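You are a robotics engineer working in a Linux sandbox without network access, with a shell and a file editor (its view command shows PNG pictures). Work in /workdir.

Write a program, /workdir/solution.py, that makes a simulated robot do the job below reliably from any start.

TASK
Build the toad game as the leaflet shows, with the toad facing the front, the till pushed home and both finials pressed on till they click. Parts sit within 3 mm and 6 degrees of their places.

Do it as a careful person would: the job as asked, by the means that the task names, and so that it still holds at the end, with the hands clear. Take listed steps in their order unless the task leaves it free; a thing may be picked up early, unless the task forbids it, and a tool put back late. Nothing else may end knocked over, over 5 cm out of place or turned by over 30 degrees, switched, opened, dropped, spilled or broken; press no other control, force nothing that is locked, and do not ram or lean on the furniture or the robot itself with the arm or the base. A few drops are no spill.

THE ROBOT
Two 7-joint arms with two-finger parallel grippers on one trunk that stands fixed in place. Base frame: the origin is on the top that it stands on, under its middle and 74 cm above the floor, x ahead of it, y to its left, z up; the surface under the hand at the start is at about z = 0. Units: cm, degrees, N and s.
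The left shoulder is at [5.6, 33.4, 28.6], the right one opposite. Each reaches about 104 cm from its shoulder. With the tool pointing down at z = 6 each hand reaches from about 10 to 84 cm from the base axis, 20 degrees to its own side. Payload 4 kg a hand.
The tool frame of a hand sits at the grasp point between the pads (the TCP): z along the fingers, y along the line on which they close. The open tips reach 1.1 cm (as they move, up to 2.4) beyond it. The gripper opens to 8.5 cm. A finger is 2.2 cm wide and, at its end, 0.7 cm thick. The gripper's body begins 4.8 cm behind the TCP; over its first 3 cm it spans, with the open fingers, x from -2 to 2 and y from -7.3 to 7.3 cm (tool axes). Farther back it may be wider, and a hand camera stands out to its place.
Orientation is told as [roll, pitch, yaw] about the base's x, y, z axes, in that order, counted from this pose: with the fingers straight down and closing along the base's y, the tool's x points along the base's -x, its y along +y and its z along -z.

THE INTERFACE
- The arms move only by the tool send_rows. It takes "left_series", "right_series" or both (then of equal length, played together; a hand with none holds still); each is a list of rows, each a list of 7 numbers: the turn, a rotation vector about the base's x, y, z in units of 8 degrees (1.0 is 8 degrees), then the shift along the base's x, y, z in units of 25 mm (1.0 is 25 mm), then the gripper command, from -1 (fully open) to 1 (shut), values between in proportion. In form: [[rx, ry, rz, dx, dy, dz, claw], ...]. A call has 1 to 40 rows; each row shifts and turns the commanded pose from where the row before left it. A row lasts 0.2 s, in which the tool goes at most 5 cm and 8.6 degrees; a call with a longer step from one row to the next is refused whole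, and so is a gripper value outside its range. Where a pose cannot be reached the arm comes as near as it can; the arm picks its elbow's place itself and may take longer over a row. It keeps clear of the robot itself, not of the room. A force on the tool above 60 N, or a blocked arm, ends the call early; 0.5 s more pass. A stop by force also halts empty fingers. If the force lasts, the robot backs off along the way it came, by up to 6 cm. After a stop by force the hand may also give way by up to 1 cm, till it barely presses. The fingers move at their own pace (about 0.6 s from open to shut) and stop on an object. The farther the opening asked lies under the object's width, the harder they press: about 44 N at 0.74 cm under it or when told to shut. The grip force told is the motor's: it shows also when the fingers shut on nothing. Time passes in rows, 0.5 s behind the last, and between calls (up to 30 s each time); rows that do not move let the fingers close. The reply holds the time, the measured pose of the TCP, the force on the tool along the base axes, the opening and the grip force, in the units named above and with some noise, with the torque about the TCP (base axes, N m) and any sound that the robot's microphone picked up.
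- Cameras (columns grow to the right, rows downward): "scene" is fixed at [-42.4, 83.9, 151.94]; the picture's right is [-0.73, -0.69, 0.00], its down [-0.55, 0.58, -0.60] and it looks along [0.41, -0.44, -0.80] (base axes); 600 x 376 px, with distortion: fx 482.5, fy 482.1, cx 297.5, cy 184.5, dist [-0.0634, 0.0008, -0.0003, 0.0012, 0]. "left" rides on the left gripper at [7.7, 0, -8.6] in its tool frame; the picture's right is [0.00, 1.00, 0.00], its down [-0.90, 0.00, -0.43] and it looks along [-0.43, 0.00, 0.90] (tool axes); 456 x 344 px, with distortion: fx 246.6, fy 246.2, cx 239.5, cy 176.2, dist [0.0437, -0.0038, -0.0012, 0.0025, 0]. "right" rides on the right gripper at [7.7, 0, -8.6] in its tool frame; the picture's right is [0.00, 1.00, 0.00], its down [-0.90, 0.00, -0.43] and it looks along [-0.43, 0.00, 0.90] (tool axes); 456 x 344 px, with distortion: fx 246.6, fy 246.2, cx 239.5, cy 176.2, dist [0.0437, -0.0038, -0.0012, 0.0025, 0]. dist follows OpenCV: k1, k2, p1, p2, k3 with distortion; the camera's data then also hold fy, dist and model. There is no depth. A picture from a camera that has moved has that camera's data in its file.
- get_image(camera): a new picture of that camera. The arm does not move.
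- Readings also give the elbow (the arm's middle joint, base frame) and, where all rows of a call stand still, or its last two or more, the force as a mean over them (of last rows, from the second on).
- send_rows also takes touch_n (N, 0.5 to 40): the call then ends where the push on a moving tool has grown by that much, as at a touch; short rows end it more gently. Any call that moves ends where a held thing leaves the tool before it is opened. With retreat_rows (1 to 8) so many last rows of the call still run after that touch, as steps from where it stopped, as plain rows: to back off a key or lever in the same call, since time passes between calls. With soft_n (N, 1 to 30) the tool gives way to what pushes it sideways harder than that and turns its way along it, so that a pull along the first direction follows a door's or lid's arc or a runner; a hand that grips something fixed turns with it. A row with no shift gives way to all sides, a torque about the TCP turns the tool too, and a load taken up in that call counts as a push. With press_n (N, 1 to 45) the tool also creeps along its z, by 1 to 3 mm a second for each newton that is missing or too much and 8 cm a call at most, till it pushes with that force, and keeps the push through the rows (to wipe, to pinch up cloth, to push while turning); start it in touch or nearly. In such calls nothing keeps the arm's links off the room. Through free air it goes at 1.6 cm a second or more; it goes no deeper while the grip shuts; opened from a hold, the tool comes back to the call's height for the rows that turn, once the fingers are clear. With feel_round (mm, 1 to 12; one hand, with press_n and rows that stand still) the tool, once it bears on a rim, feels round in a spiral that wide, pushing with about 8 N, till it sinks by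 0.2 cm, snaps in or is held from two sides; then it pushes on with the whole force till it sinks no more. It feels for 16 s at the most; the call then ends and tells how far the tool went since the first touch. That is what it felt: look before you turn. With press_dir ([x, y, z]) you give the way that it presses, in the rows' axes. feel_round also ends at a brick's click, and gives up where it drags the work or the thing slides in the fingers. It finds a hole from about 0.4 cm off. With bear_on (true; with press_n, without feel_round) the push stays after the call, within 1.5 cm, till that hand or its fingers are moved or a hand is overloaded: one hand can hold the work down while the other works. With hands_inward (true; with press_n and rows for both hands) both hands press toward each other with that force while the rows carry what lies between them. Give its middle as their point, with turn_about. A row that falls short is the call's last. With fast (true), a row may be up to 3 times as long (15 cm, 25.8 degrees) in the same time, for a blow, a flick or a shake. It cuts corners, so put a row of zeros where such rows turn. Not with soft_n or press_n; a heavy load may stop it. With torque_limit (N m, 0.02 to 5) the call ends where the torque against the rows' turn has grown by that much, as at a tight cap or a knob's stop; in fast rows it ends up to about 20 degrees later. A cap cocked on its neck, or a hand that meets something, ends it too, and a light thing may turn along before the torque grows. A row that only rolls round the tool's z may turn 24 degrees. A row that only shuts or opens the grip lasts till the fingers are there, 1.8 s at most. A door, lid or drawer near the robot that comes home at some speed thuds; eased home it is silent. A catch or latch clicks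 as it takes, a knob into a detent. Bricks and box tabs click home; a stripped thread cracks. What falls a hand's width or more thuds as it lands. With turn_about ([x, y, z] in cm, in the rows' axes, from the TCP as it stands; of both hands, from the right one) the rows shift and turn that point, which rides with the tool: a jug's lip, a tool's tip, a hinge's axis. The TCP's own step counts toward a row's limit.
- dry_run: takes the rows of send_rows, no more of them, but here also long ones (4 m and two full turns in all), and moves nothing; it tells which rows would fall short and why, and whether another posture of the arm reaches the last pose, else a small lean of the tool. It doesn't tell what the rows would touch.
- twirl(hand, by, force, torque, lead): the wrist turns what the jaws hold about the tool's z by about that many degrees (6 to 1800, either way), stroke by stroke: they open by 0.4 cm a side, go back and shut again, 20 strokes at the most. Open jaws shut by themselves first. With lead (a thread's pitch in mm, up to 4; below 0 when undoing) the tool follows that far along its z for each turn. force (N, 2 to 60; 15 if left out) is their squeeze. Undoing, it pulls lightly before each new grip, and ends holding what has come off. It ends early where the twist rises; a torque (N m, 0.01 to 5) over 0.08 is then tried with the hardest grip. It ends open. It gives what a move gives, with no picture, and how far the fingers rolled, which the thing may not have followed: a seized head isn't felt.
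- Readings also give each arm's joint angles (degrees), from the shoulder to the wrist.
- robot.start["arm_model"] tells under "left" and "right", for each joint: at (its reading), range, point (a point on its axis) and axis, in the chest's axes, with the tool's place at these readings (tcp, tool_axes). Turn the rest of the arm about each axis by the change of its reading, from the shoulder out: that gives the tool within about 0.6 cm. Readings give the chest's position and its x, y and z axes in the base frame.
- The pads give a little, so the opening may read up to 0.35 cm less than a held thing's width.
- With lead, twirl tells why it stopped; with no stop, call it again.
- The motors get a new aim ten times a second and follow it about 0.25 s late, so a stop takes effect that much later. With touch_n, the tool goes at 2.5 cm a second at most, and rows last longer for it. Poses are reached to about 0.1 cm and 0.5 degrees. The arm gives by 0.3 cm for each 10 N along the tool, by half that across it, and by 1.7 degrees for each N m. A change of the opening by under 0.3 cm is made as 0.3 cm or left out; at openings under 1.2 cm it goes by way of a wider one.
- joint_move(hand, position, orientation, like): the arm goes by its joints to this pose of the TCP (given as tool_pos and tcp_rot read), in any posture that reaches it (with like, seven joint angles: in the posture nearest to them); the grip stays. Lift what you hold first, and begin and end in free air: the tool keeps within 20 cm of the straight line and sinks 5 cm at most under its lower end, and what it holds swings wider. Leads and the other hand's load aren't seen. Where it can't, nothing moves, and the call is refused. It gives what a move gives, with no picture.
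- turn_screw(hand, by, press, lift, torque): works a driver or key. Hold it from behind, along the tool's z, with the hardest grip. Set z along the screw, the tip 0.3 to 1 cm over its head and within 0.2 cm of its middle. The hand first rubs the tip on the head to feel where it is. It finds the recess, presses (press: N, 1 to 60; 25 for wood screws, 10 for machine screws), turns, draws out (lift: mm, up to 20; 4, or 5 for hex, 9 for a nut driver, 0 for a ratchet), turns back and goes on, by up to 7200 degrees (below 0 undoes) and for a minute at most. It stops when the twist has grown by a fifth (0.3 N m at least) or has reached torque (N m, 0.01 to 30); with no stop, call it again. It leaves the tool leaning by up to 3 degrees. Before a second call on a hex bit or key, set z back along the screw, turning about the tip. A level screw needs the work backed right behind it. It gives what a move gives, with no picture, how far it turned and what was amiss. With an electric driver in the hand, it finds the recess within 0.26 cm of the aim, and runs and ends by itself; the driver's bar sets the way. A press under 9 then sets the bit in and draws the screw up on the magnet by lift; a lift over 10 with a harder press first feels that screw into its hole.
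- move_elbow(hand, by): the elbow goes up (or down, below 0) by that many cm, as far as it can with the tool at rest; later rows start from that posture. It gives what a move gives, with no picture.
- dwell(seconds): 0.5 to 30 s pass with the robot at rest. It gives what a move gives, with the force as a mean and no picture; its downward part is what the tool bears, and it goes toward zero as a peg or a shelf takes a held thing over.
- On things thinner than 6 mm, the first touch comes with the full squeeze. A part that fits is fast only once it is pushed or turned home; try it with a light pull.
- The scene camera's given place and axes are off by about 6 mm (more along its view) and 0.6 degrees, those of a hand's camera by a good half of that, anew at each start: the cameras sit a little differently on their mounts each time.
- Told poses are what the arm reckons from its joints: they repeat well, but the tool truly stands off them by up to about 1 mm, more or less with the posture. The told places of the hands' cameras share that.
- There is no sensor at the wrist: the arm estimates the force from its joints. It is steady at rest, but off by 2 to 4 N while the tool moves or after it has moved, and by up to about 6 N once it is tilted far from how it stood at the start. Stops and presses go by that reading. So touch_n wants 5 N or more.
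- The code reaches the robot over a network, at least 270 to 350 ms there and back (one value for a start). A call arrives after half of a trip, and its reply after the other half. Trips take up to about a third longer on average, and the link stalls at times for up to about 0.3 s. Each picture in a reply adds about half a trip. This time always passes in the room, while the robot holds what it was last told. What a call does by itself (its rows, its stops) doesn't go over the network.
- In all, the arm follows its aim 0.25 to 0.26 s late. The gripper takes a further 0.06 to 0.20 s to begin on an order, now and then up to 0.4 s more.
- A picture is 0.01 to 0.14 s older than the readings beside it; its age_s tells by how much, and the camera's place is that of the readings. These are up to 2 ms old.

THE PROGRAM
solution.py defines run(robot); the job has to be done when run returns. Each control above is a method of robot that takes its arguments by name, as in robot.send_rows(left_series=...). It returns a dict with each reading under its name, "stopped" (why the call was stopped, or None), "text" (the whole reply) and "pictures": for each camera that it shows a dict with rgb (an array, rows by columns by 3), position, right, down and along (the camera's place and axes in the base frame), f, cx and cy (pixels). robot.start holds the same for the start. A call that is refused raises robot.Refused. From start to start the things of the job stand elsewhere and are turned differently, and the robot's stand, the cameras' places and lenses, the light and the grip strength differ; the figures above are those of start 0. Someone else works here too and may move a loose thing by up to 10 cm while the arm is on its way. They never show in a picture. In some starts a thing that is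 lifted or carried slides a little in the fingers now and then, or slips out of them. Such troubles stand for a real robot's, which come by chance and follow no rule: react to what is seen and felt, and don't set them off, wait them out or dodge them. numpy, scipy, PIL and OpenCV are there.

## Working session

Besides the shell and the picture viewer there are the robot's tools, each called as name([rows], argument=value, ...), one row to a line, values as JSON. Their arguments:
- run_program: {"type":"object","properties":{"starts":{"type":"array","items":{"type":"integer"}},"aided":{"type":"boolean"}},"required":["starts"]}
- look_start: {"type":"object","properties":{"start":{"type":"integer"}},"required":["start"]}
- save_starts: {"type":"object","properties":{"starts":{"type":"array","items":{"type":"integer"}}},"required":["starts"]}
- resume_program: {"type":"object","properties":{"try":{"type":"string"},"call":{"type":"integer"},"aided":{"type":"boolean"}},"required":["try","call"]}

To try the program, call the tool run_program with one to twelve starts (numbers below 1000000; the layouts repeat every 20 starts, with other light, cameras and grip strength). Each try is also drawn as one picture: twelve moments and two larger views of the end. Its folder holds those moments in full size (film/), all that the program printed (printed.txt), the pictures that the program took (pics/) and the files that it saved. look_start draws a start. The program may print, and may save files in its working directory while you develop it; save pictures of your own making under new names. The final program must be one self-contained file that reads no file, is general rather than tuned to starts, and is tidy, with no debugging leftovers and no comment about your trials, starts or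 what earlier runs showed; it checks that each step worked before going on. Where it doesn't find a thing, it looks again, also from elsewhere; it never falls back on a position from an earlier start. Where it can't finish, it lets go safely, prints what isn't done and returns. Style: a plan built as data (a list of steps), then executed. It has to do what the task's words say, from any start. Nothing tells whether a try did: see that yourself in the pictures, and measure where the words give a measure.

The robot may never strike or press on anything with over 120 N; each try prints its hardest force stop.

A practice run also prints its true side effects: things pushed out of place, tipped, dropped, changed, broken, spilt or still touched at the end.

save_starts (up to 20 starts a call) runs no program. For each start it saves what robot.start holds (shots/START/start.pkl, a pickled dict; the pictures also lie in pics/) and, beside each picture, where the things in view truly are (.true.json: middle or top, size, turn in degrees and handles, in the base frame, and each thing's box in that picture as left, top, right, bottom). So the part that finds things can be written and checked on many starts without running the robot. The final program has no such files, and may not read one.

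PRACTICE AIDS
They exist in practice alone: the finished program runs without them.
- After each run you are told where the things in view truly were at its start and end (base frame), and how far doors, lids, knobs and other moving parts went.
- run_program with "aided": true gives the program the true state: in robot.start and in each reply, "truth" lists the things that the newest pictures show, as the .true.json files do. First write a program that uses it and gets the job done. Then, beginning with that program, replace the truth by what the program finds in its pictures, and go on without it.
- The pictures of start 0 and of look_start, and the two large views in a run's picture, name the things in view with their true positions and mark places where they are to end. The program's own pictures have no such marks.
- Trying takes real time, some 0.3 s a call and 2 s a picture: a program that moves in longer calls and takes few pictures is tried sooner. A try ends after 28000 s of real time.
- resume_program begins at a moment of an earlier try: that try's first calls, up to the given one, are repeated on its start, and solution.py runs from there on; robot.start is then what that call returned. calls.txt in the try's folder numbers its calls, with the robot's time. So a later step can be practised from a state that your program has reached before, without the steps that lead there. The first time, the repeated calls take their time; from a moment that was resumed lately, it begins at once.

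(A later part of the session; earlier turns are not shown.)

```bash
cd /workdir && cat src/a_base.py src/b_shape.py src/c_models.py
```

```text
"""Builds the toad game (sapo) with a two-armed robot.

Lengths are in cm, angles in degrees, forces in N; poses are 4 x 4 matrices.
"""
import itertools
from collections import namedtuple
from dataclasses import dataclass
from functools import cached_property, lru_cache, partial

import cv2
import numpy as np
from scipy.spatial import ConvexHull
from scipy.spatial.transform import Rotation

# ---------------------------------------------------------------------------
# Poses
# ---------------------------------------------------------------------------

X, Y, Z = np.eye(3)
DOWN = np.diag([-1.0, 1.0, -1.0, 1.0])      # the tool with its fingers straight down
inv = np.linalg.inv


def length(v):
    return np.linalg.norm(v, axis=-1)


def unit(v):
    v = np.asarray(v, float)
    return v / np.maximum(length(v), 1e-12)[..., None]


def shift(*offset):
    pose = np.eye(4)
    pose[:3, 3] = np.ravel(offset)
    return pose


def turn(axis, angle=1.0):
    pose = np.eye(4)
    pose[:3, :3] = cv2.Rodrigues(np.radians(np.asarray(axis, float) * angle))[0]
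    return pose


def about(point, motion):
    """The motion, carried out about a point instead of the origin."""
    return shift(point) @ motion @ shift(-np.asarray(point))


def apply(pose, points):
    return np.asarray(points, float) @ pose[:3, :3].T + pose[:3, 3]


def rotvec(pose):
    return Rotation.from_matrix(pose[:3, :3]).as_rotvec(degrees=True)


def apart(a, b):
    """Distance and angle between two poses."""
    return length(a[:3, 3] - b[:3, 3]), length(rotvec(inv(a) @ b))


def blend(a, b, share):
    pose = turn(rotvec(b @ inv(a)), share) @ a
    pose[:3, 3] = a[:3, 3] + share * (b[:3, 3] - a[:3, 3])
    return pose


def align(a, b):
    """The least turn that takes direction a to direction b."""
    axis = np.cross(unit(a), unit(b))
    if length(axis) < 1e-8:
        return np.eye(4) if np.dot(a, b) > 0 else turn(unit(np.cross(a, [0.3, 0.5, 0.8])), 180)
    return turn(unit(axis), np.degrees(np.arctan2(length(axis), unit(a) @ unit(b))))


def heading(direction):
    return np.degrees(np.arctan2(direction[1], direction[0]))


def slope(direction):
    """Angle between a direction and the vertical."""
    return np.degrees(np.arccos(np.clip(unit(direction)[2], -1, 1)))


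# ---------------------------------------------------------------------------
# Shapes
# ---------------------------------------------------------------------------

def box(xs, ys, zs):
    return np.array(list(itertools.product(xs, ys, zs)), float)


def slab(profile, half):
    """A profile of (x, z) points, drawn out along y."""
    return np.array([(x, y, z) for x, z in profile for y in (-half, half)])


def lathe(profile, sides=16):
    """A profile of (radius, z) points, swept round z."""
    angles = np.linspace(0, 2 * np.pi, sides, endpoint=False)
    grow = 1 + (1 - np.cos(np.pi / sides)) * 2 / 3
    return np.array([(r * grow * np.cos(a), r * grow * np.sin(a), z) for r, z in profile for a in angles])


def ball(middle, radii, sides=14):
    angles = np.linspace(0, np.pi, sides // 2, endpoint=False) + np.pi / sides
    grow = 1 + (1 - np.cos(np.pi / sides)) * 2 / 3
    return lathe(grow * np.c_[np.sin(angles), np.cos(angles)], sides) * radii + middle


def rod(start, end, radius, sides=10):
    axis = np.subtract(end, start)
    return apply(shift(start) @ align(Z, axis), lathe([(radius, 0), (radius, length(axis))], sides))


def both_sides(*solids):
    return [solid * (side, 1, 1) for solid in solids for side in (-1, 1)]


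Body = namedtuple("Body", "shape pose")
Patch = namedtuple("Patch", "colour points normal")
Edges = namedtuple("Edges", "points tangents first second colours")


def mark(colour, outline):
    """A flat patch on a face, its outline counter-clockwise as seen from outside."""
    outline = np.array(outline, float)
    return Patch(colour, outline, unit(np.cross(outline[1] - outline[0], outline[2] - outline[1])))


class Shape:
    """A rigid thing: convex solids, listed by colour, and marks on them. Dark marks are holes."""

    def __init__(self, spacing, marks=(), **solids):
        self.spacing, self.marks = spacing, list(marks)
        self.hulls = [ConvexHull(solid) for group in solids.values() for solid in group]
        self.colours = np.array([colour for colour, group in solids.items() for _ in group])
        self.solids = [Patch(colour, hull.points[hull.vertices], None) for colour, hull in zip(self.colours, self.hulls)]
        planes = [np.unique(hull.equations.round(5), axis=0) for hull in self.hulls]
        self.planes = np.vstack(planes)
        self.starts = np.cumsum([0] + [len(p) for p in planes[:-1]])
        self.corners = np.vstack([solid.points for solid in self.solids])
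        self.low, self.high = self.corners.min(0), self.corners.max(0)
        self.middle = (self.low + self.high) / 2
        self.radius = length(self.corners - self.middle).max()

    def distance(self, points):
        """A lower bound of each point's distance, below zero inside."""
        heights = points @ self.planes[:, :3].T + self.planes[:, 3]
        return np.maximum.reduceat(heights, self.starts, axis=1).min(1)

    def entry(self, eye, targets):
        """At which share of the way from the eye to each target the ray enters, and the colour that it meets."""
        shares = np.full((len(targets), len(self.solids)), np.inf)
        near = length(np.cross(unit(targets - eye), self.middle - eye)) < self.radius
        if near.any():
            rates = ((targets[near] - eye) @ self.planes[:, :3].T + 1e-12).astype(np.float32)
            cuts = -(self.planes[:, :3] @ eye + self.planes[:, 3]).astype(np.float32) / rates
            enter = np.maximum.reduceat(np.where(rates < 0, cuts, -np.inf), self.starts, axis=1)
            leave = np.minimum.reduceat(np.where(rates > 0, cuts, np.inf), self.starts, axis=1)
            shares[near] = np.where((enter < leave) & (enter > 0), enter, np.inf)
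        return shares.min(1), self.colours[shares.argmin(1)]

    def along(self, start, end, first, second, colour):
        count = max(1, round(length(end - start) / self.spacing), min(4, round(length(end - start) / 0.2)))
        return [(start + share * (end - start), unit(end - start), first, second, colour)
                for share in (np.arange(count) + 0.5) / count]

    @cached_property
    def edges(self):
        """Points along the open edges, each with its two faces' normals."""
        rims, rows = [], []
        for hole in self.marks:
            if hole.colour == "dark":
                for start, end in zip(hole.points, np.roll(hole.points, -1, 0)):
                    rims += self.along(start, end, hole.normal, np.cross(hole.normal, unit(end - start)), "rim")
        for hull, solid in zip(self.hulls, self.solids):
            normals = hull.equations[:, :3]
            for face, neighbours in enumerate(hull.neighbors):
                for corner, other in enumerate(neighbours):
                    if other > face and normals[face] @ normals[other] < 0.99999:
                        start, end = hull.points[np.delete(hull.simplices[face], corner)]
                        rows += self.along(start, end, normals[face], normals[other], solid.colour)
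        edges = Edges(*map(np.array, zip(*rims, *rows)))
        ways = edges.first + edges.second, edges.first - edges.second, edges.second - edges.first
        keep = np.all([self.distance(edges.points + 0.02 * unit(way)) > -0.001 for way in ways], axis=0)
        keep[:len(rims)] = True
        return Edges(*(column[keep] for column in edges))

    @cached_property
    def skin(self):
        """Points spread over the surface."""
        points = [self.corners]
        for hull in self.hulls:
            for triangle in hull.points[hull.simplices]:
                steps = int(np.ceil(length(triangle - np.roll(triangle, 1, 0)).max() / self.spacing))
                i, j = np.triu_indices(steps + 1)
                points.append(np.c_[i, j - i, steps - j] @ triangle / steps)
        points = np.vstack(points)
        points = points[np.unique(np.round(points / self.spacing), axis=0, return_index=True)[1]]
        return points[self.distance(points) > -0.05]


def clearance(movers, obstacles, enough):
    """How far some bodies stay from others; it isn't worked out beyond what is enough."""
    least = enough
    for shape, pose in movers:
        middle = apply(pose, shape.middle)
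        for other, place in obstacles:
            if length(apply(place, other.middle) - middle) < shape.radius + other.radius + enough:
                points = apply(inv(place) @ pose, shape.skin)
                points = points[np.all((points > other.low - enough) & (points < other.high + enough), axis=1)]
                least = min(least, other.distance(points).min()) if len(points) else least
    return least


def lowest(shape, pose):
    return apply(pose, shape.corners)[:, 2].min()


def patches(bodies):
    """The bodies' solids and marks in their places, in the order in which they cover each other from above."""
    placed = []
    for shape, pose in bodies:
        solids = [solid._replace(points=apply(pose, solid.points)) for solid in shape.solids]
        placed += sorted(solids, key=lambda solid: solid.points[:, 2].max())
        placed += [Patch(colour, apply(pose, points), pose[:3, :3] @ normal) for colour, points, normal in shape.marks]
    return placed


# ---------------------------------------------------------------------------
# The kit. Each thing's x runs to the right and its y to the back of the game.
# ---------------------------------------------------------------------------

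DECK, POST_TOP = 7.0, 15.0
HOLES = [(x, y) for x in (-6, 6) for y in (4.6, 0.2, -4.2)] + [(0, -4.6)]
HOLE_RADIUS = 1.1
RECESSES = [(0, 2.6, 1.88, 1.88)] + [(x, -4.2, 0.38, 0.78) for x in (-7.8, -4.2, 4.2, 7.8)]


def cabinet_shape():
    circle = lathe([(HOLE_RADIUS, DECK)], 20)
    square = np.array([(-1, -1, 0), (1, -1, 0), (1, 1, 0), (-1, 1, 0)])
    holes = ([mark("dark", circle + (x, y, 0)) for x, y in HOLES]
             + [mark("dark", square * (w, d, 0) + (x, y, DECK)) for x, y, w, d in RECESSES])
    low, tall = (DECK, 10.0), (DECK, POST_TOP)
    posts = both_sides(
        box((8.8, 11), (-9, -7.48), low), box((8.8, 9.42), (-7.48, -6.8), low),
        box((10.38, 11), (-7.48, -6.8), low), box((9.48, 11), (7.48, 9), tall),
        box((8.8, 9.48), (8.38, 9), tall), box((8.8, 9.42), (6.8, 7.42), tall),
        box((10.38, 11), (6.8, 7.48), tall))
    fittings = both_sides(box((1.8, 2.2), (-5.4, -3.8), (DECK, 8.6)), box((1.8, 2.2), (-5.4, -4.95), (8.6, 9.6)),
                          box((1.8, 2.2), (-4.25, -3.8), (8.6, 9.6)), rod((9.9, 7.9, POST_TOP), (9.9, 7.9, 15.8), 0.3))
    return Shape(0.4, holes, cream=[box((-11, 11), (-9, 9), (6.2, DECK))], brass=fittings,
                 green=posts + [box((-11, 11), (-9, 9), (0, 6.2))])


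CABINET = cabinet_shape()


def fingertip(gap):
    """How far the fingertips reach beyond the grasp point at this opening."""
    return np.sqrt(5.75 ** 2 - (gap / 2 - 0.57) ** 2) - 3.3


@lru_cache(None)
def gripper_shapes(gap):
    """The fingers and the rest of the hand, in the tool frame."""
    inner, tip = gap / 2, fingertip(gap)

    def link(start, end, width):
        ring = lathe([(0.65, 0)], 8)[:, :2]
        return apply(turn(Z, 90), slab(np.vstack([ring + start, ring + end]), width))

    knuckle, heel = (inner + 0.75, tip - 4.4), (inner + 2.35, tip - 4.9)
    crank = (np.interp(gap, (0, 2.5, 8.5), (5.3, 5.75, 6.25)), np.interp(gap, (0, 2.5, 8.5), (-6.0, -6.7, -8.4)))
    finger = [box((-1.1, 1.1), (inner, inner + 0.7), (tip - 3.75, tip)),
              box((-0.8, 0.8), (inner + 0.6, inner + 1.3), (tip - 4.4, tip - 0.7))]
    links = [link(knuckle, (1.32, -7.6), 1.95), link(knuckle, heel, 1.4), link(heel, crank, 1.4),
             link(crank, (3.1, -8.3), 1.0)]
    rest = [apply(turn(Z, 90), slab([(-2, -4.7), (2, -4.7), (4.1, -8), (-4.1, -8), (3.7, -10), (-3.7, -10)], 1.6)),
            lathe([(3.8, -9.8), (3.8, -22)], 12), lathe([(4.7, -22), (4.7, -35)], 12),
            box((-5.6, -3.3), (-1.8, 1.8), (-11.7, -8.1)), box((3.5, 8.1), (-4.8, 4.8), (-16.5, -13.6)),
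            slab([(6.4, -9.0), (8.8, -8.0), (9.8, -10.3), (7.4, -11.3), (3.5, -12.3), (3.5, -11.3)], 1.8)]

    def pair(solids):
        return [solid * (1, side, 1) for solid in solids for side in (-1, 1)]

    return Shape(0.35, black=pair(finger)), Shape(0.9, black=pair(links) + rest)


# The light flanks of the open fingers' pads, which face the hand's camera.
PADS = Shape(0.2, pad=[box((1.099, 1.1), (4.468 * side, 4.962 * side), (-2.575, 0.84)) for side in (-1, 1)])
```

```bash
cd /workdir && cat src/c2_parts.py src/d_view.py
```

```text
def toad_shape():
    head = apply(shift(0, -0.7, 4.6) @ turn(X, -25), ball((0, 0, 0), (1.3, 1.3, 0.5)))
    return Shape(0.2, brass=[box((-1.8, 1.8), (-1.8, 1.8), (0, 1.4)), ball((0, 0.55, 2.7), (1.5, 1.5, 1.25)),
                             ball((0, -0.95, 3.35), (1.4, 1.35, 0.33)), head,
                             *both_sides(ball((0.82, -0.1, 5.05), 0.32), ball((1.35, 0.8, 2), (0.45, 1, 0.58)),
                                         rod((1.3, -1.3, 1.4), (1.1, -0.8, 3), 0.28, 6))],
                 grey=[ball((0, -0.6, 3.9), (1.1, 1.1, 0.5))])


def mill_shape():
    blade = box((-1.68, 1.68), (-1.45, 1.45), (-0.1, 0.1))
    return Shape(0.2, brass=[rod((-2.7, 0, 0), (2.7, 0, 0), 0.23), apply(turn(X, 45), blade),
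                             apply(turn(X, -45), blade)])


def bridge_shape():
    spokes = [np.array([np.cos(a), np.sin(a)]) for a in np.radians(np.arange(0, 181, 30))]
    arch = [slab([radius * spoke + (0, 1.7) for spoke in pair for radius in (1.5, 2.1)], 0.7)
            for pair in zip(spokes, spokes[1:])]
    return Shape(0.2, brass=both_sides(box((1.5, 2.1), (-0.7, 0.7), (0, 1.7))) + arch)


def finial_shape():
    return Shape(0.2, brass=[lathe([(1.2, 0), (1.2, 1.1)], 24), lathe([(0.55, 1.1), (0.55, 1.8)], 12),
                             ball((0, 0, 2.35), 0.9, 20)])


def till_shape():
    frame = [box((-5, 5), (0, 6), (0, 0.3)), box((-5, 5), (5.6, 6), (0.3, 2.3)), box((-5, 5), (-0.58, 0.4), (0.02, 2.3)),
             *both_sides(box((4.6, 5), (0.4, 5.6), (0.3, 2.3)), box((1.5, 1.85), (0.4, 5.6), (0.3, 2.3)))]
    plate = [box((-5.6, 5.6), (-0.6, 0), (2.3, 3)), *both_sides(box((5, 5.6), (-0.6, 0), (0, 2.3)))]
    return Shape(0.3, wood=frame, red=plate, brass=[box((-0.8, 0.8), (-2.6, -0.58), (0.9, 2.1))])


def back_wall_shape():
    top = [(x, 8.3 - 0.75 * (x / 9.4) ** 2) for x in np.linspace(-9.4, 9.4, 9)]
    return Shape(0.4, red=[slab(top + [(9.4, 0), (-9.4, 0)], 0.4)])


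def side_wall_shape():
    return Shape(0.4, red=[slab([(-7.4, 0), (7.4, 0), (7.4, 7.6), (5, 7.6), (-7.4, 2.85)], 0.4)])


TOAD, MILL, BRIDGE, FINIAL, TILL = toad_shape(), mill_shape(), bridge_shape(), finial_shape(), till_shape()
BACK_WALL, SIDE_WALL = back_wall_shape(), side_wall_shape()
BOARD = Shape(0.6, tray=[box((-10, 10), (-11.5, 11.5), (0, 0.8)), box((-10, 10), (11, 11.5), (0.8, 2))])
RACK = Shape(0.6, tray=[box((-11, 11), (-8.5, 8.5), (0, 0.8))]
             + both_sides(*[box((3.2, 5.8), (y + 0.45 * s, y + 0.9 * s), (0.8, 2.2)) for y in (-5.5, 0, 5.5) for s in (-1, 1)]))
LEAFLET = Shape(1.5, paper=[apply(turn(Z, 90), slab([(-9.65, 0), (9.65, 26.5), (9.65, 0)], 21))])
STAND = Shape(1.5, black=[lathe([(4.5, 0), (4.5, 8)]), box((-9, 5), (-2.6, 2.6), (6, 9)), rod((0, 0, 8), (-5, 0, 60), 2.5),
                          *[lathe([(5.6, 0), (5.6, 35)]) + (6, y, 0) for y in (-33, 33)]])


def resting(shape, rotation):
    """The pose in which a shape, so turned, stands on z = 0 with its middle over the origin."""
    middle = apply(rotation, shape.middle)
    return shift(-middle[0], -middle[1], -apply(rotation, shape.corners)[:, 2].min()) @ rotation


Grip = namedtuple("Grip", "tool width effort")


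def grips(pinch, across, width, bite, leans=(0,), rolls=(0, 180), effort=0.0):
    """Tool poses in a part's frame. The pads close on the pinch point; their tips pass it by the bite."""
    tools = [shift(pinch) @ turn(across, lean) @ align(Y, across) @ DOWN @ turn(Z, roll)
             for lean in leans for roll in rolls]
    return [Grip(tool @ shift(0, 0, bite - fingertip(width)), width, effort) for tool in tools]


def wall_grips(x, z, effort=0.0):
    """Grips so far off a wall's middle that the hand's camera sees the nearer end down to its foot."""
    roll = [180 if x > 0 else 0]
    return (grips((x, 0, z), Y, 0.8, 1.2, rolls=roll, effort=effort)
            + grips((x, 0, z + 1), Y, 0.8, 0.8, (-12, 12), roll, effort + 2))


SAME, HALF_TURN = np.eye(4), turn(Z, 180)
ANY_LEAN = range(-120, 121, 15)


@dataclass(eq=False)
class Kind:
    name: str
    shape: Shape
    colours: list                       # the colours by which it is found
    rests: tuple = ((SAME, 360),)       # the ways it can lie, upright first, each with its range of headings
    grips: tuple = ()
    twins: tuple = (SAME,)              # the turns that leave it the same
    count: int = 1
    steady: float = 0                   # the tilt from which it rocks back upright


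FURNISHING = {kind.name: kind for kind in [
    Kind("cabinet", CABINET, ["cream", "dark", "green"]), Kind("board", BOARD, ["tray"], [(SAME, 180)]),
    Kind("rack", RACK, ["tray"], [(SAME, 180)]), Kind("leaflet", LEAFLET, ["paper"])]}
KINDS = {kind.name: kind for kind in [
    Kind("toad", TOAD, ["brass"], steady=10,
         rests=[(turn(*tilt), 360) for tilt in ((X, 0), (X, -86), (X, 80), (Y, 90), (Y, -90))],
         grips=grips((0, 0, 1.4), X, 3.6, 0.62, ANY_LEAN)),
    Kind("mill", MILL, ["brass"], [(SAME, 180)], twins=[SAME, HALF_TURN],
         grips=grips((0, 0, 0), X, 5.4, 0.85) + grips((0, 0, 0), X, 5.4, 0.6, (0, -15, 15), effort=0.5)
         + grips((0, 0, 0), Y, 2.2, 0.3, effort=2)),
    Kind("bridge", BRIDGE, ["brass"], [(SAME, 180), (turn(X, 90), 360)], twins=[SAME, HALF_TURN], count=2,
         grips=grips((0, 0, 3.4), Y, 1.4, 1.2, (0, -15, 15)) + grips((0, 0, 3.4), Y, 1.4, 0.3, effort=1.5)
         + grips((0, 0, 1.3), X, 4.2, 0.4, ANY_LEAN, effort=2)),
    Kind("back wall", BACK_WALL, ["red"], [(SAME, 180), (turn(X, 90), 360)],
         wall_grips(-3.8, 4) + wall_grips(3.8, 4)),
    Kind("side wall", SIDE_WALL, ["red"], [(SAME, 360), (turn(X, 90), 360), (turn(X, -90), 360)], count=2,
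         grips=wall_grips(1.8, 3.6) + wall_grips(-1.6, 3.3, effort=1)),
    Kind("finial", FINIAL, ["brass"], [(SAME, 1), (turn(X, 101), 360)], count=2, steady=20,
         twins=[turn(Z, angle) for angle in range(0, 360, 30)],
         grips=grips((0, 0, 0.65), X, 2.4, 0.45) + grips((0, 0, 0.8), X, 2.4, 0.4, (-58, -65), effort=1)
         + grips((0, 0, 0.8), X, 2.4, 0.4, (-73, -100), effort=3)),
    Kind("till", TILL, ["red", "brass"],
         grips=grips((0, -2.3, 1.5), X, 1.6, 0.65, (0, 10)) + grips((0, 3, 2), X, 3.7, 0.5, range(-30, 31, 15), effort=1))]}

# seat:   the part's place in the cabinet's frame
# gates:  how far short of the seat it enters a socket, a groove or an opening
# beside: a shift that sets it on the rim instead, to feel how deep it lies in the fingers
Step = namedtuple("Step", "name kind seat action gates beside", defaults=[None])
PLAN = [
    Step("toad", KINDS["toad"], shift(0, 2.6, 6.4), "set in", [0.6], (0.35, 0.35, 0)),
    Step("mill", KINDS["mill"], shift(0, -4.6, 8.8), "set in", [1.03], (0, 0.55, 0)),
    Step("left bridge", KINDS["bridge"], shift(-6, -4.2, 6.4), "set in", [0.6], (0, 0.45, 0)),
    Step("right bridge", KINDS["bridge"], shift(6, -4.2, 6.4), "set in", [0.6], (0, 0.45, 0)),
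    Step("back wall", KINDS["back wall"], shift(0, 7.9, DECK), "slide down", [8]),
    Step("left side wall", KINDS["side wall"], shift(-9.9, 0, DECK) @ turn(Z, 90), "slide down", [8, 3]),
    Step("right side wall", KINDS["side wall"], shift(9.9, 0, DECK) @ turn(Z, 90), "slide down", [8, 3]),
    Step("left finial", KINDS["finial"], shift(-9.9, 7.9, POST_TOP), "press on", [0.8], (0, 0.6, 0)),
    Step("right finial", KINDS["finial"], shift(9.9, 7.9, POST_TOP), "press on", [0.8], (0, 0.6, 0)),
    Step("till", KINDS["till"], shift(0, -9.5, 1.7), "push home", [5.5])]
# ---------------------------------------------------------------------------
# Pictures
# ---------------------------------------------------------------------------

# Each material is a line of tones (log red/green, log blue/green), counted from
# the deck's cream, and the width of that line. Gloss draws a tone toward grey.
MATERIALS = {
    "cream": ([(-0.03, 0.08), (0.07, -0.12)], 0.06),
    "wood": ([(0.24, -0.12), (0.42, -0.5)], 0.06),
    "table": ([(0.3, 0.2), (0.68, -0.22), (0.87, -0.85)], 0.09),
    "brass": ([(0.25, -0.8), (0.5, -1.3), (0.9, -2.2)], 0.12),
    "green": ([(-0.6, 0.1), (-0.8, -0.35), (-1.5, -0.25)], 0.18),
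    "red": ([(1.0, 0.4), (1.5, 0), (2.4, 0)], 0.15),
    "grey": ([(-0.1, 0.42), (-0.2, 0.55)], 0.1)}
LOOKS = {"tray": "wood", "paper": "grey", "pad": "grey", "fold": "red", "rim": "cream"}
CREAM = np.array([0.2, -0.62])
TONE_STEP, TONE_LIMIT = 0.025, 2.5


def material_table():
    """For each tone, the chance of each material."""
    axis = np.arange(-TONE_LIMIT, TONE_LIMIT + TONE_STEP, TONE_STEP)
    tones = np.stack(np.meshgrid(axis, axis, indexing="ij"), -1)
    scores = []
    for line, width in MATERIALS.values():
        points = np.vstack([np.linspace(a, b, 12) for a, b in zip(line, line[1:])])
        scores.append((1 + (length(tones[:, :, None] - points).min(2) / width) ** 2 / 6) ** -4)
    return np.float32(scores / np.sum(scores, 0))


MATERIAL_TABLE = material_table()


def small_motion(values):
    """A shift (three values) and a turn (three more) as one pose."""
    return shift(values[:3]) @ turn(values[3:6])


def sample(image, pixels):
    """The image's values at pixel places given as rows x columns x 2; zero outside."""
    return cv2.remap(image, pixels.astype(np.float32), None, cv2.INTER_LINEAR)


def fill(canvas, corners, value):
    outline = cv2.convexHull(np.int32(np.clip(corners, -4000, 4000) * 16))
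    cv2.fillConvexPoly(canvas, outline, value, shift=4)


def camera_pose(picture):
    pose = shift(picture["position"])
    pose[:3, :3] = Rotation.from_matrix(np.array([picture["right"], picture["down"], picture["along"]]).T).as_matrix()
    return pose


class Camera:
    """What is known of a hand camera: its told mount, that mount's error and its colour cast."""

    def __init__(self, picture, tool):
        self.mount = inv(tool) @ camera_pose(picture)
        self.error, self.cream = np.eye(4), CREAM


class View:
    """One picture from a hand camera, with the hand as it then stood."""

    def __init__(self, picture, camera, gap, reading):
        self.camera, self.told, self.gap, self.reading = camera, camera_pose(picture), gap, reading
        self.focal = np.array([picture["f"], picture.get("fy", picture["f"])])
        self.centre = np.array([picture["cx"], picture["cy"]])
        self.dist = np.array(picture.get("dist", np.zeros(5)), float)
        self.light = cv2.GaussianBlur(((picture["rgb"].astype(np.float32) + 0.5) / 256) ** 2.2, (0, 0), 0.6)
        logs = np.log(self.light + 0.002)
        self.tones = logs[..., [0, 2]] - logs[..., [1]]
        self.develop()

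    def develop(self):
        """Applies the camera's calibration and sorts the pixels by material."""
        self.pose, self.tool = self.told @ self.camera.error, self.told @ inv(self.camera.mount)
        self.eye, self.hand = self.pose[:3, 3], [Body(shape, self.tool) for shape in gripper_shapes(round(self.gap, 1))]
        cells = np.rint((np.clip(self.tones - self.camera.cream, -TONE_LIMIT, TONE_LIMIT) + TONE_LIMIT) / TONE_STEP)
        chance = dict(zip(MATERIALS, MATERIAL_TABLE[:, cells[..., 0].astype(int), cells[..., 1].astype(int)]))
        brightness = self.light[..., 1]
        deck = np.average(brightness, weights=chance["cream"] * brightness + 1e-9)
        chance["dark"] = 1 / (1 + (brightness / np.float32(0.25 * deck)) ** 4)
        chance["cream"] = chance["rim"] = chance["cream"] * (1 - chance["dark"])
        chance["fold"] = chance["red"]
        chance["paper"] = chance["grey"] * np.clip(brightness / 0.1 - 1, 0, 1)
        darkest = cv2.erode(cv2.blur(brightness, (3, 3)), np.ones((25, 25), np.uint8))
        chance["pad"] = (0.3 + 0.7 * chance["grey"]) / (1 + (1.8 * darkest / brightness) ** 6)
        chance["tray"] = chance["wood"] + chance["brass"] + chance["red"]
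        chance["brass"] = np.maximum(chance["brass"], 0.45 * np.clip(10 * self.light[..., 0] - 7.5, 0, 1))
        self.chance = chance
        self.open = 1 - self.covered(patches(self.hand), 3)

    def project(self, points):
        local = (points - self.eye) @ self.pose[:3, :3]
        x, y = np.clip(np.moveaxis(local[..., :2] / np.maximum(local[..., 2:], 1e-3), -1, 0), -3, 3)
        k1, k2, p1, p2, k3 = self.dist
        r = np.minimum(x * x + y * y, 2)
        gain = 1 + r * (k1 + r * (k2 + r * k3))
        return np.stack([x * gain + 2 * p1 * x * y + p2 * (r + 2 * x * x),
                         y * gain + 2 * p2 * x * y + p1 * (r + 2 * y * y)], -1) * self.focal + self.centre

    def covered(self, solids, margin):
        """One where these solids, grown by some pixels, show in the picture, else zero."""
        canvas = np.zeros(self.light.shape[:2], np.float32)
        for solid in solids:
            if np.min((solid.points - self.eye) @ self.pose[:3, 2]) > 1:
                fill(canvas, self.project(solid.points), 1.0)
        return cv2.dilate(canvas, np.ones((2 * margin + 1,) * 2, np.uint8))


# ---------------------------------------------------------------------------
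# Finding things by their coloured silhouettes
# ---------------------------------------------------------------------------

Match = namedtuple("Match", "score share seen pose")


class Evidence:
    """What some views show round a place, laid out on a level grid through it.

    Pixels that the hand or the given solids cover count neither for nor against anything.
    """

    def __init__(self, views, solids, middle, half, cell):
        self.middle, self.cell = np.array(middle, float), cell
        self.half = np.ceil(np.broadcast_to(half, 2) / cell).astype(int)
        xs, ys = (np.arange(-n, n + 1) * cell for n in self.half)
        self.grid = np.stack(np.meshgrid(xs, ys, 0.0), -1)[:, :, 0] + middle
        self.layers = []
        for view in views:
            pixels = view.project(self.grid)
            known = sample(view.open * (1 - view.covered(solids, 1)), pixels)
            if known.any():
                self.layers.append((view, pixels, known, {}))

    @staticmethod
    def votes(layer, colour):
        view, pixels, known, cache = layer
        if colour not in cache:
            cache[colour] = known * (1.75 * sample(view.chance[colour], pixels) - 0.75)
        return cache[colour]

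    def blobs(self, colour, area):
        """Middles of the patches of this colour on which the views agree, the largest first."""
        votes = sum(self.votes(layer, colour) for layer in self.layers)
        seen = sum(layer[2] for layer in self.layers)
        _, _, stats, middles = cv2.connectedComponentsWithStats(
            np.uint8(votes > np.maximum(0.4 * seen, 0.4) * np.ones(self.grid.shape[:2])))
        areas = stats[:, cv2.CC_STAT_AREA] * self.cell ** 2
        return [self.middle + np.r_[(middles[label] - self.half) * self.cell, 0]
                for label in 1 + np.argsort(-areas[1:]) if areas[label] > area]

    def match(self, group, pose, colours, span):
        """Slides a group of bodies from a pose by up to span; gives the best fit of their colours."""
        drawing = patches(Body(shape, pose @ place) for shape, place in group)
        corners = np.vstack([patch.points for patch in drawing])
        ends = np.cumsum([len(patch.points) for patch in drawing])[:-1]
        steps = np.ceil(np.broadcast_to(span, 2) / self.cell).astype(int)
        total, stencils = np.zeros(2 * steps[::-1] + 1, np.float32), []
        for layer in self.layers:
            eye = layer[0].eye
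            cast = eye + (corners - eye) * (eye[2] - self.middle[2]) / np.maximum(eye[2] - corners[:, 2:], 1)
            cells = (cast - self.middle)[:, :2] / self.cell + self.half
            low = np.maximum(np.floor(cells.min(0)), steps).astype(int)
            high = np.minimum(np.ceil(cells.max(0)) + 1, 2 * self.half + 1 - steps).astype(int)
            if np.any(high <= low):
                continue
            canvas = np.zeros(3 * (high - low)[::-1], np.uint8)
            for patch, corners_here in zip(drawing, np.split(3 * (cells - low) + 1, ends)):
                if patch.normal is None or patch.normal @ (eye - patch.points[0]) > 0:
                    fill(canvas, corners_here, colours.index(patch.colour) + 1 if patch.colour in colours else 0)
            canvas = canvas[1::3, 1::3]
            window = np.s_[low[1] - steps[1]:high[1] + steps[1], low[0] - steps[0]:high[0] + steps[0]]
            for number, colour in enumerate(colours, 1):
                stencil = np.float32(canvas == number)
                if stencil.any():
                    total += cv2.matchTemplate(self.votes(layer, colour)[window], stencil, cv2.TM_CCORR)
            stencils.append((layer[2][window], canvas > 0))
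        row, column = np.unravel_index(total.argmax(), total.shape)
        seen = sum(known[row:, column:][:len(used), :len(used.T)][used].sum() for known, used in stencils)
        whole = max((used.sum() for _, used in stencils), default=0)
        offset = (np.array([column, row]) - steps) * self.cell
        return Match(total.max() * self.cell ** 2, total.max() / (seen + 1), seen / (whole + 1), shift(*offset, 0) @ pose)


# ---------------------------------------------------------------------------
# Measuring things by their edges
# ---------------------------------------------------------------------------

# A shape in a view. Its pose is placing(values), for the values that are to be measured.
Sighting = namedtuple("Sighting", "shape view placing blockers")
Outline = namedtuple("Outline", "points pixels normals weights")
Measure = namedtuple("Measure", "values doubts support")


def outline(shape, pose, view, blockers):
    """The points where a view shows a shape against another colour, or a fold of a wall; their pixels, normals and colours."""
    edges, eye = shape.edges, apply(inv(pose), view.eye)
    rays = eye - edges.points
    facing = np.sort([(unit(rays) * normals).sum(1) for normals in (edges.first, edges.second)], axis=0)
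    folds = (facing[0] > 0.12) & (edges.colours == "red") & ((edges.first * edges.second).sum(1) < 0.5)
    edges = edges._replace(colours=np.where(folds, "fold", edges.colours))
    chosen = np.flatnonzero(folds | (facing[0] * facing[1] < 0))
    pixels = view.project(apply(pose, edges.points[chosen]))
    chosen = chosen[np.all((pixels > 5) & (pixels < np.array(view.light.shape[1::-1]) - 6), axis=1)]
    points, tangents, first, second, colours = (column[chosen] for column in edges)
    across = np.cross(rays[chosen], tangents)
    beside = points + 0.006 * across * np.sign((across * (first + second)).sum(1, keepdims=True))
    hits = [other.entry(apply(inv(place), view.eye), apply(inv(place) @ pose, np.vstack([points, beside])))
            for other, place in [Body(shape, pose), *blockers]]
    shares, met = (np.array(column) for column in zip(*hits))
    backdrop = np.where(np.isfinite(shares.min(0)), met[shares.argmin(0), np.arange(2 * len(points))], "")
    ranges = length(rays[chosen])
    clear = (shares.min(0)[:len(points)] > 1 - 0.06 / ranges) & (backdrop[len(points):] != colours)
    clear &= length(across) > 0.2 * ranges
    pixels, ahead, outside = (view.project(apply(pose, places[clear])) for places in (
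        points, points + 0.01 * tangents, beside))
    normals = unit((ahead - pixels)[:, ::-1] * (1, -1))
    normals *= np.sign(((outside - pixels) * normals).sum(1, keepdims=True))
    return points[clear], pixels, normals, colours[clear]


def trace(shape, pose, view, blockers, reach):
    """Looks across the expected outline, so many pixels each way, for the edge of the thing's colour."""
    points, pixels, normals, colours = outline(shape, pose, view, blockers)
    offsets, weights = np.zeros(len(points)), np.zeros(len(points))
    steps = np.arange(-reach - 2.5, reach + 2.6, 0.5)
    for colour in set(colours):
        own = colours == colour
        places = pixels[own, None] + steps[:, None] * normals[own, None]
        light, chance = sample(view.light, places), sample(view.chance[colour], places)
        tone = np.exp(np.insert(MATERIALS[LOOKS.get(colour, colour)][0][1] + view.camera.cream, 1, 0))
        rise = light[:, 2:] - light[:, :-2]
        shading = 0.6 if colour == "fold" else 0.75
        rise = length(rise - shading * (rise @ unit(tone))[..., None] * unit(tone))[:, 3:-3]
        before, peak, after = rise[:, :-2], rise[:, 1:-1], rise[:, 2:]
        fitting = (0.05 + chance[:, :-10]) * (chance[:, 10:] if colour == "fold" else 1.1 - chance[:, 10:])
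        merit = (peak >= before) * (peak > after) * peak * fitting * (1 - 0.4 * (steps[5:-5] / reach) ** 2)
        best = np.arange(len(merit)), merit.argmax(1)
        bend = np.minimum(before[best] - 2 * peak[best] + after[best], -1e-9)
        offsets[own] = steps[5:-5][best[1]] + np.clip(0.25 * (before[best] - after[best]) / bend, -0.25, 0.25)
        grain = 0.0015 + 0.01 * light.mean((1, 2))
        weights[own] = (merit[best] > 0) * fitting[best] / (1 + (grain / (peak[best] + 1e-9)) ** 2)
    return Outline(points, pixels + offsets[:, None] * normals, normals, weights)


def measure(sightings, spreads, reaches=(5, 2.5, 1.5)):
    """The values at which the shapes' outlines lie on the pictures' edges.

    The spreads tell how far each value is expected to lie from zero.
    """
    spreads = np.array(spreads, float)
    free = np.flatnonzero(spreads)
    values = np.zeros(len(spreads))
    for reach in reaches:
        traces = [trace(shape, placing(values), view, blockers, reach) for shape, view, placing, blockers in sightings]

        def misses(trial):
            return np.concatenate([((s.view.project(apply(s.placing(trial), t.points)) - t.pixels) * t.normals).sum(1)
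                                   for s, t in zip(sightings, traces)])

        miss = misses(values)
        slopes = np.array([misses(values + 0.01 * step) - miss for step in np.diag(spreads)[free]]).T / 0.01
        trust = np.concatenate([t.weights * 300 / (20 + t.weights.sum()) for t in traces])
        change = np.zeros(len(free))
        for width in np.geomspace(reach, 0.25 * reach, 6):
            closeness = 1 / (1 + ((miss + slopes @ change) / width) ** 2) ** 2
            weighted = slopes.T * trust * closeness
            normal = weighted @ slopes + np.eye(len(free))
            change = np.linalg.solve(normal, -weighted @ miss - values[free] / spreads[free])
        values[free] += change * spreads[free]
    doubts = np.zeros(len(spreads))
    doubts[free] = np.sqrt(np.diag(inv(normal))) * spreads[free]
    near = np.abs(miss + slopes @ change) < 1
    return Measure(values, doubts, np.concatenate([t.weights for t in traces])[near].sum() / (len(miss) + 5))


def nudged(body, values):
    """A body's pose after a small motion about its middle, along the base's axes."""
    return about(apply(body.pose, body.shape.middle), small_motion(values)) @ body.pose


def settle(body, views, spreads, blockers=(), reaches=(5, 2.5, 1.5)):
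    """A body's pose as its edges in the views give it, and how well they support it."""
    found = measure([Sighting(body.shape, view, partial(nudged, body), [*view.hand, *blockers]) for view in views],
                    spreads, reaches)
    return nudged(body, found.values), found


def calibrate(camera, views, cabinet):
    """Finds a camera's mount error and colour cast, and the cabinet's pose. False if the views disagree.

    The cabinet fixes the camera's bearing from afar, the hand's own pads from close by.
    """
    def shown(view, error):
        return view.pose @ inv(view.pose @ small_motion(error))

    def cabinet_pose(number, values):
        arm_error = np.r_[values[12:15], 0, 0, 0] + values[15 + 6 * number:][:6]
        return shown(views[number], values[6:12] + arm_error) @ nudged(cabinet, values)

    def pads_pose(view, values):
        return shown(view, values[6:12]) @ view.tool

    far = [Sighting(CABINET, view, partial(cabinet_pose, number), view.hand) for number, view in enumerate(views)]
    near = [Sighting(PADS, view, partial(pads_pose, view), ()) for view in views]
    spreads = [1, 1, 0, 0, 0, 3] + [0.4] * 6 + [0.12] * 3 + [0.04] * 6 * len(views)
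    for sightings, reaches in (far, (9, 6, 3)), (far + near, (7, 5, 3, 2, 1.5)):
        found = measure(sightings, spreads, reaches)
        if found.support < 0.4:
            return False
        cabinet.pose, camera.error = nudged(cabinet, found.values), camera.error @ small_motion(found.values[6:12])
        for view in views:
            view.develop()
    deck = apply(cabinet.pose, [[(x, y, DECK) for x in np.linspace(-4, 4, 9) for y in (-8, -2, -1, 0, 6, 7, 8)]])
    tones = np.vstack([sample(view.tones, view.project(deck))[sample(view.open, view.project(deck)) > 0.99]
                       for view in views])
    camera.cream = np.median(tones, axis=0)
    for view in views:
        view.develop()
    return True
```

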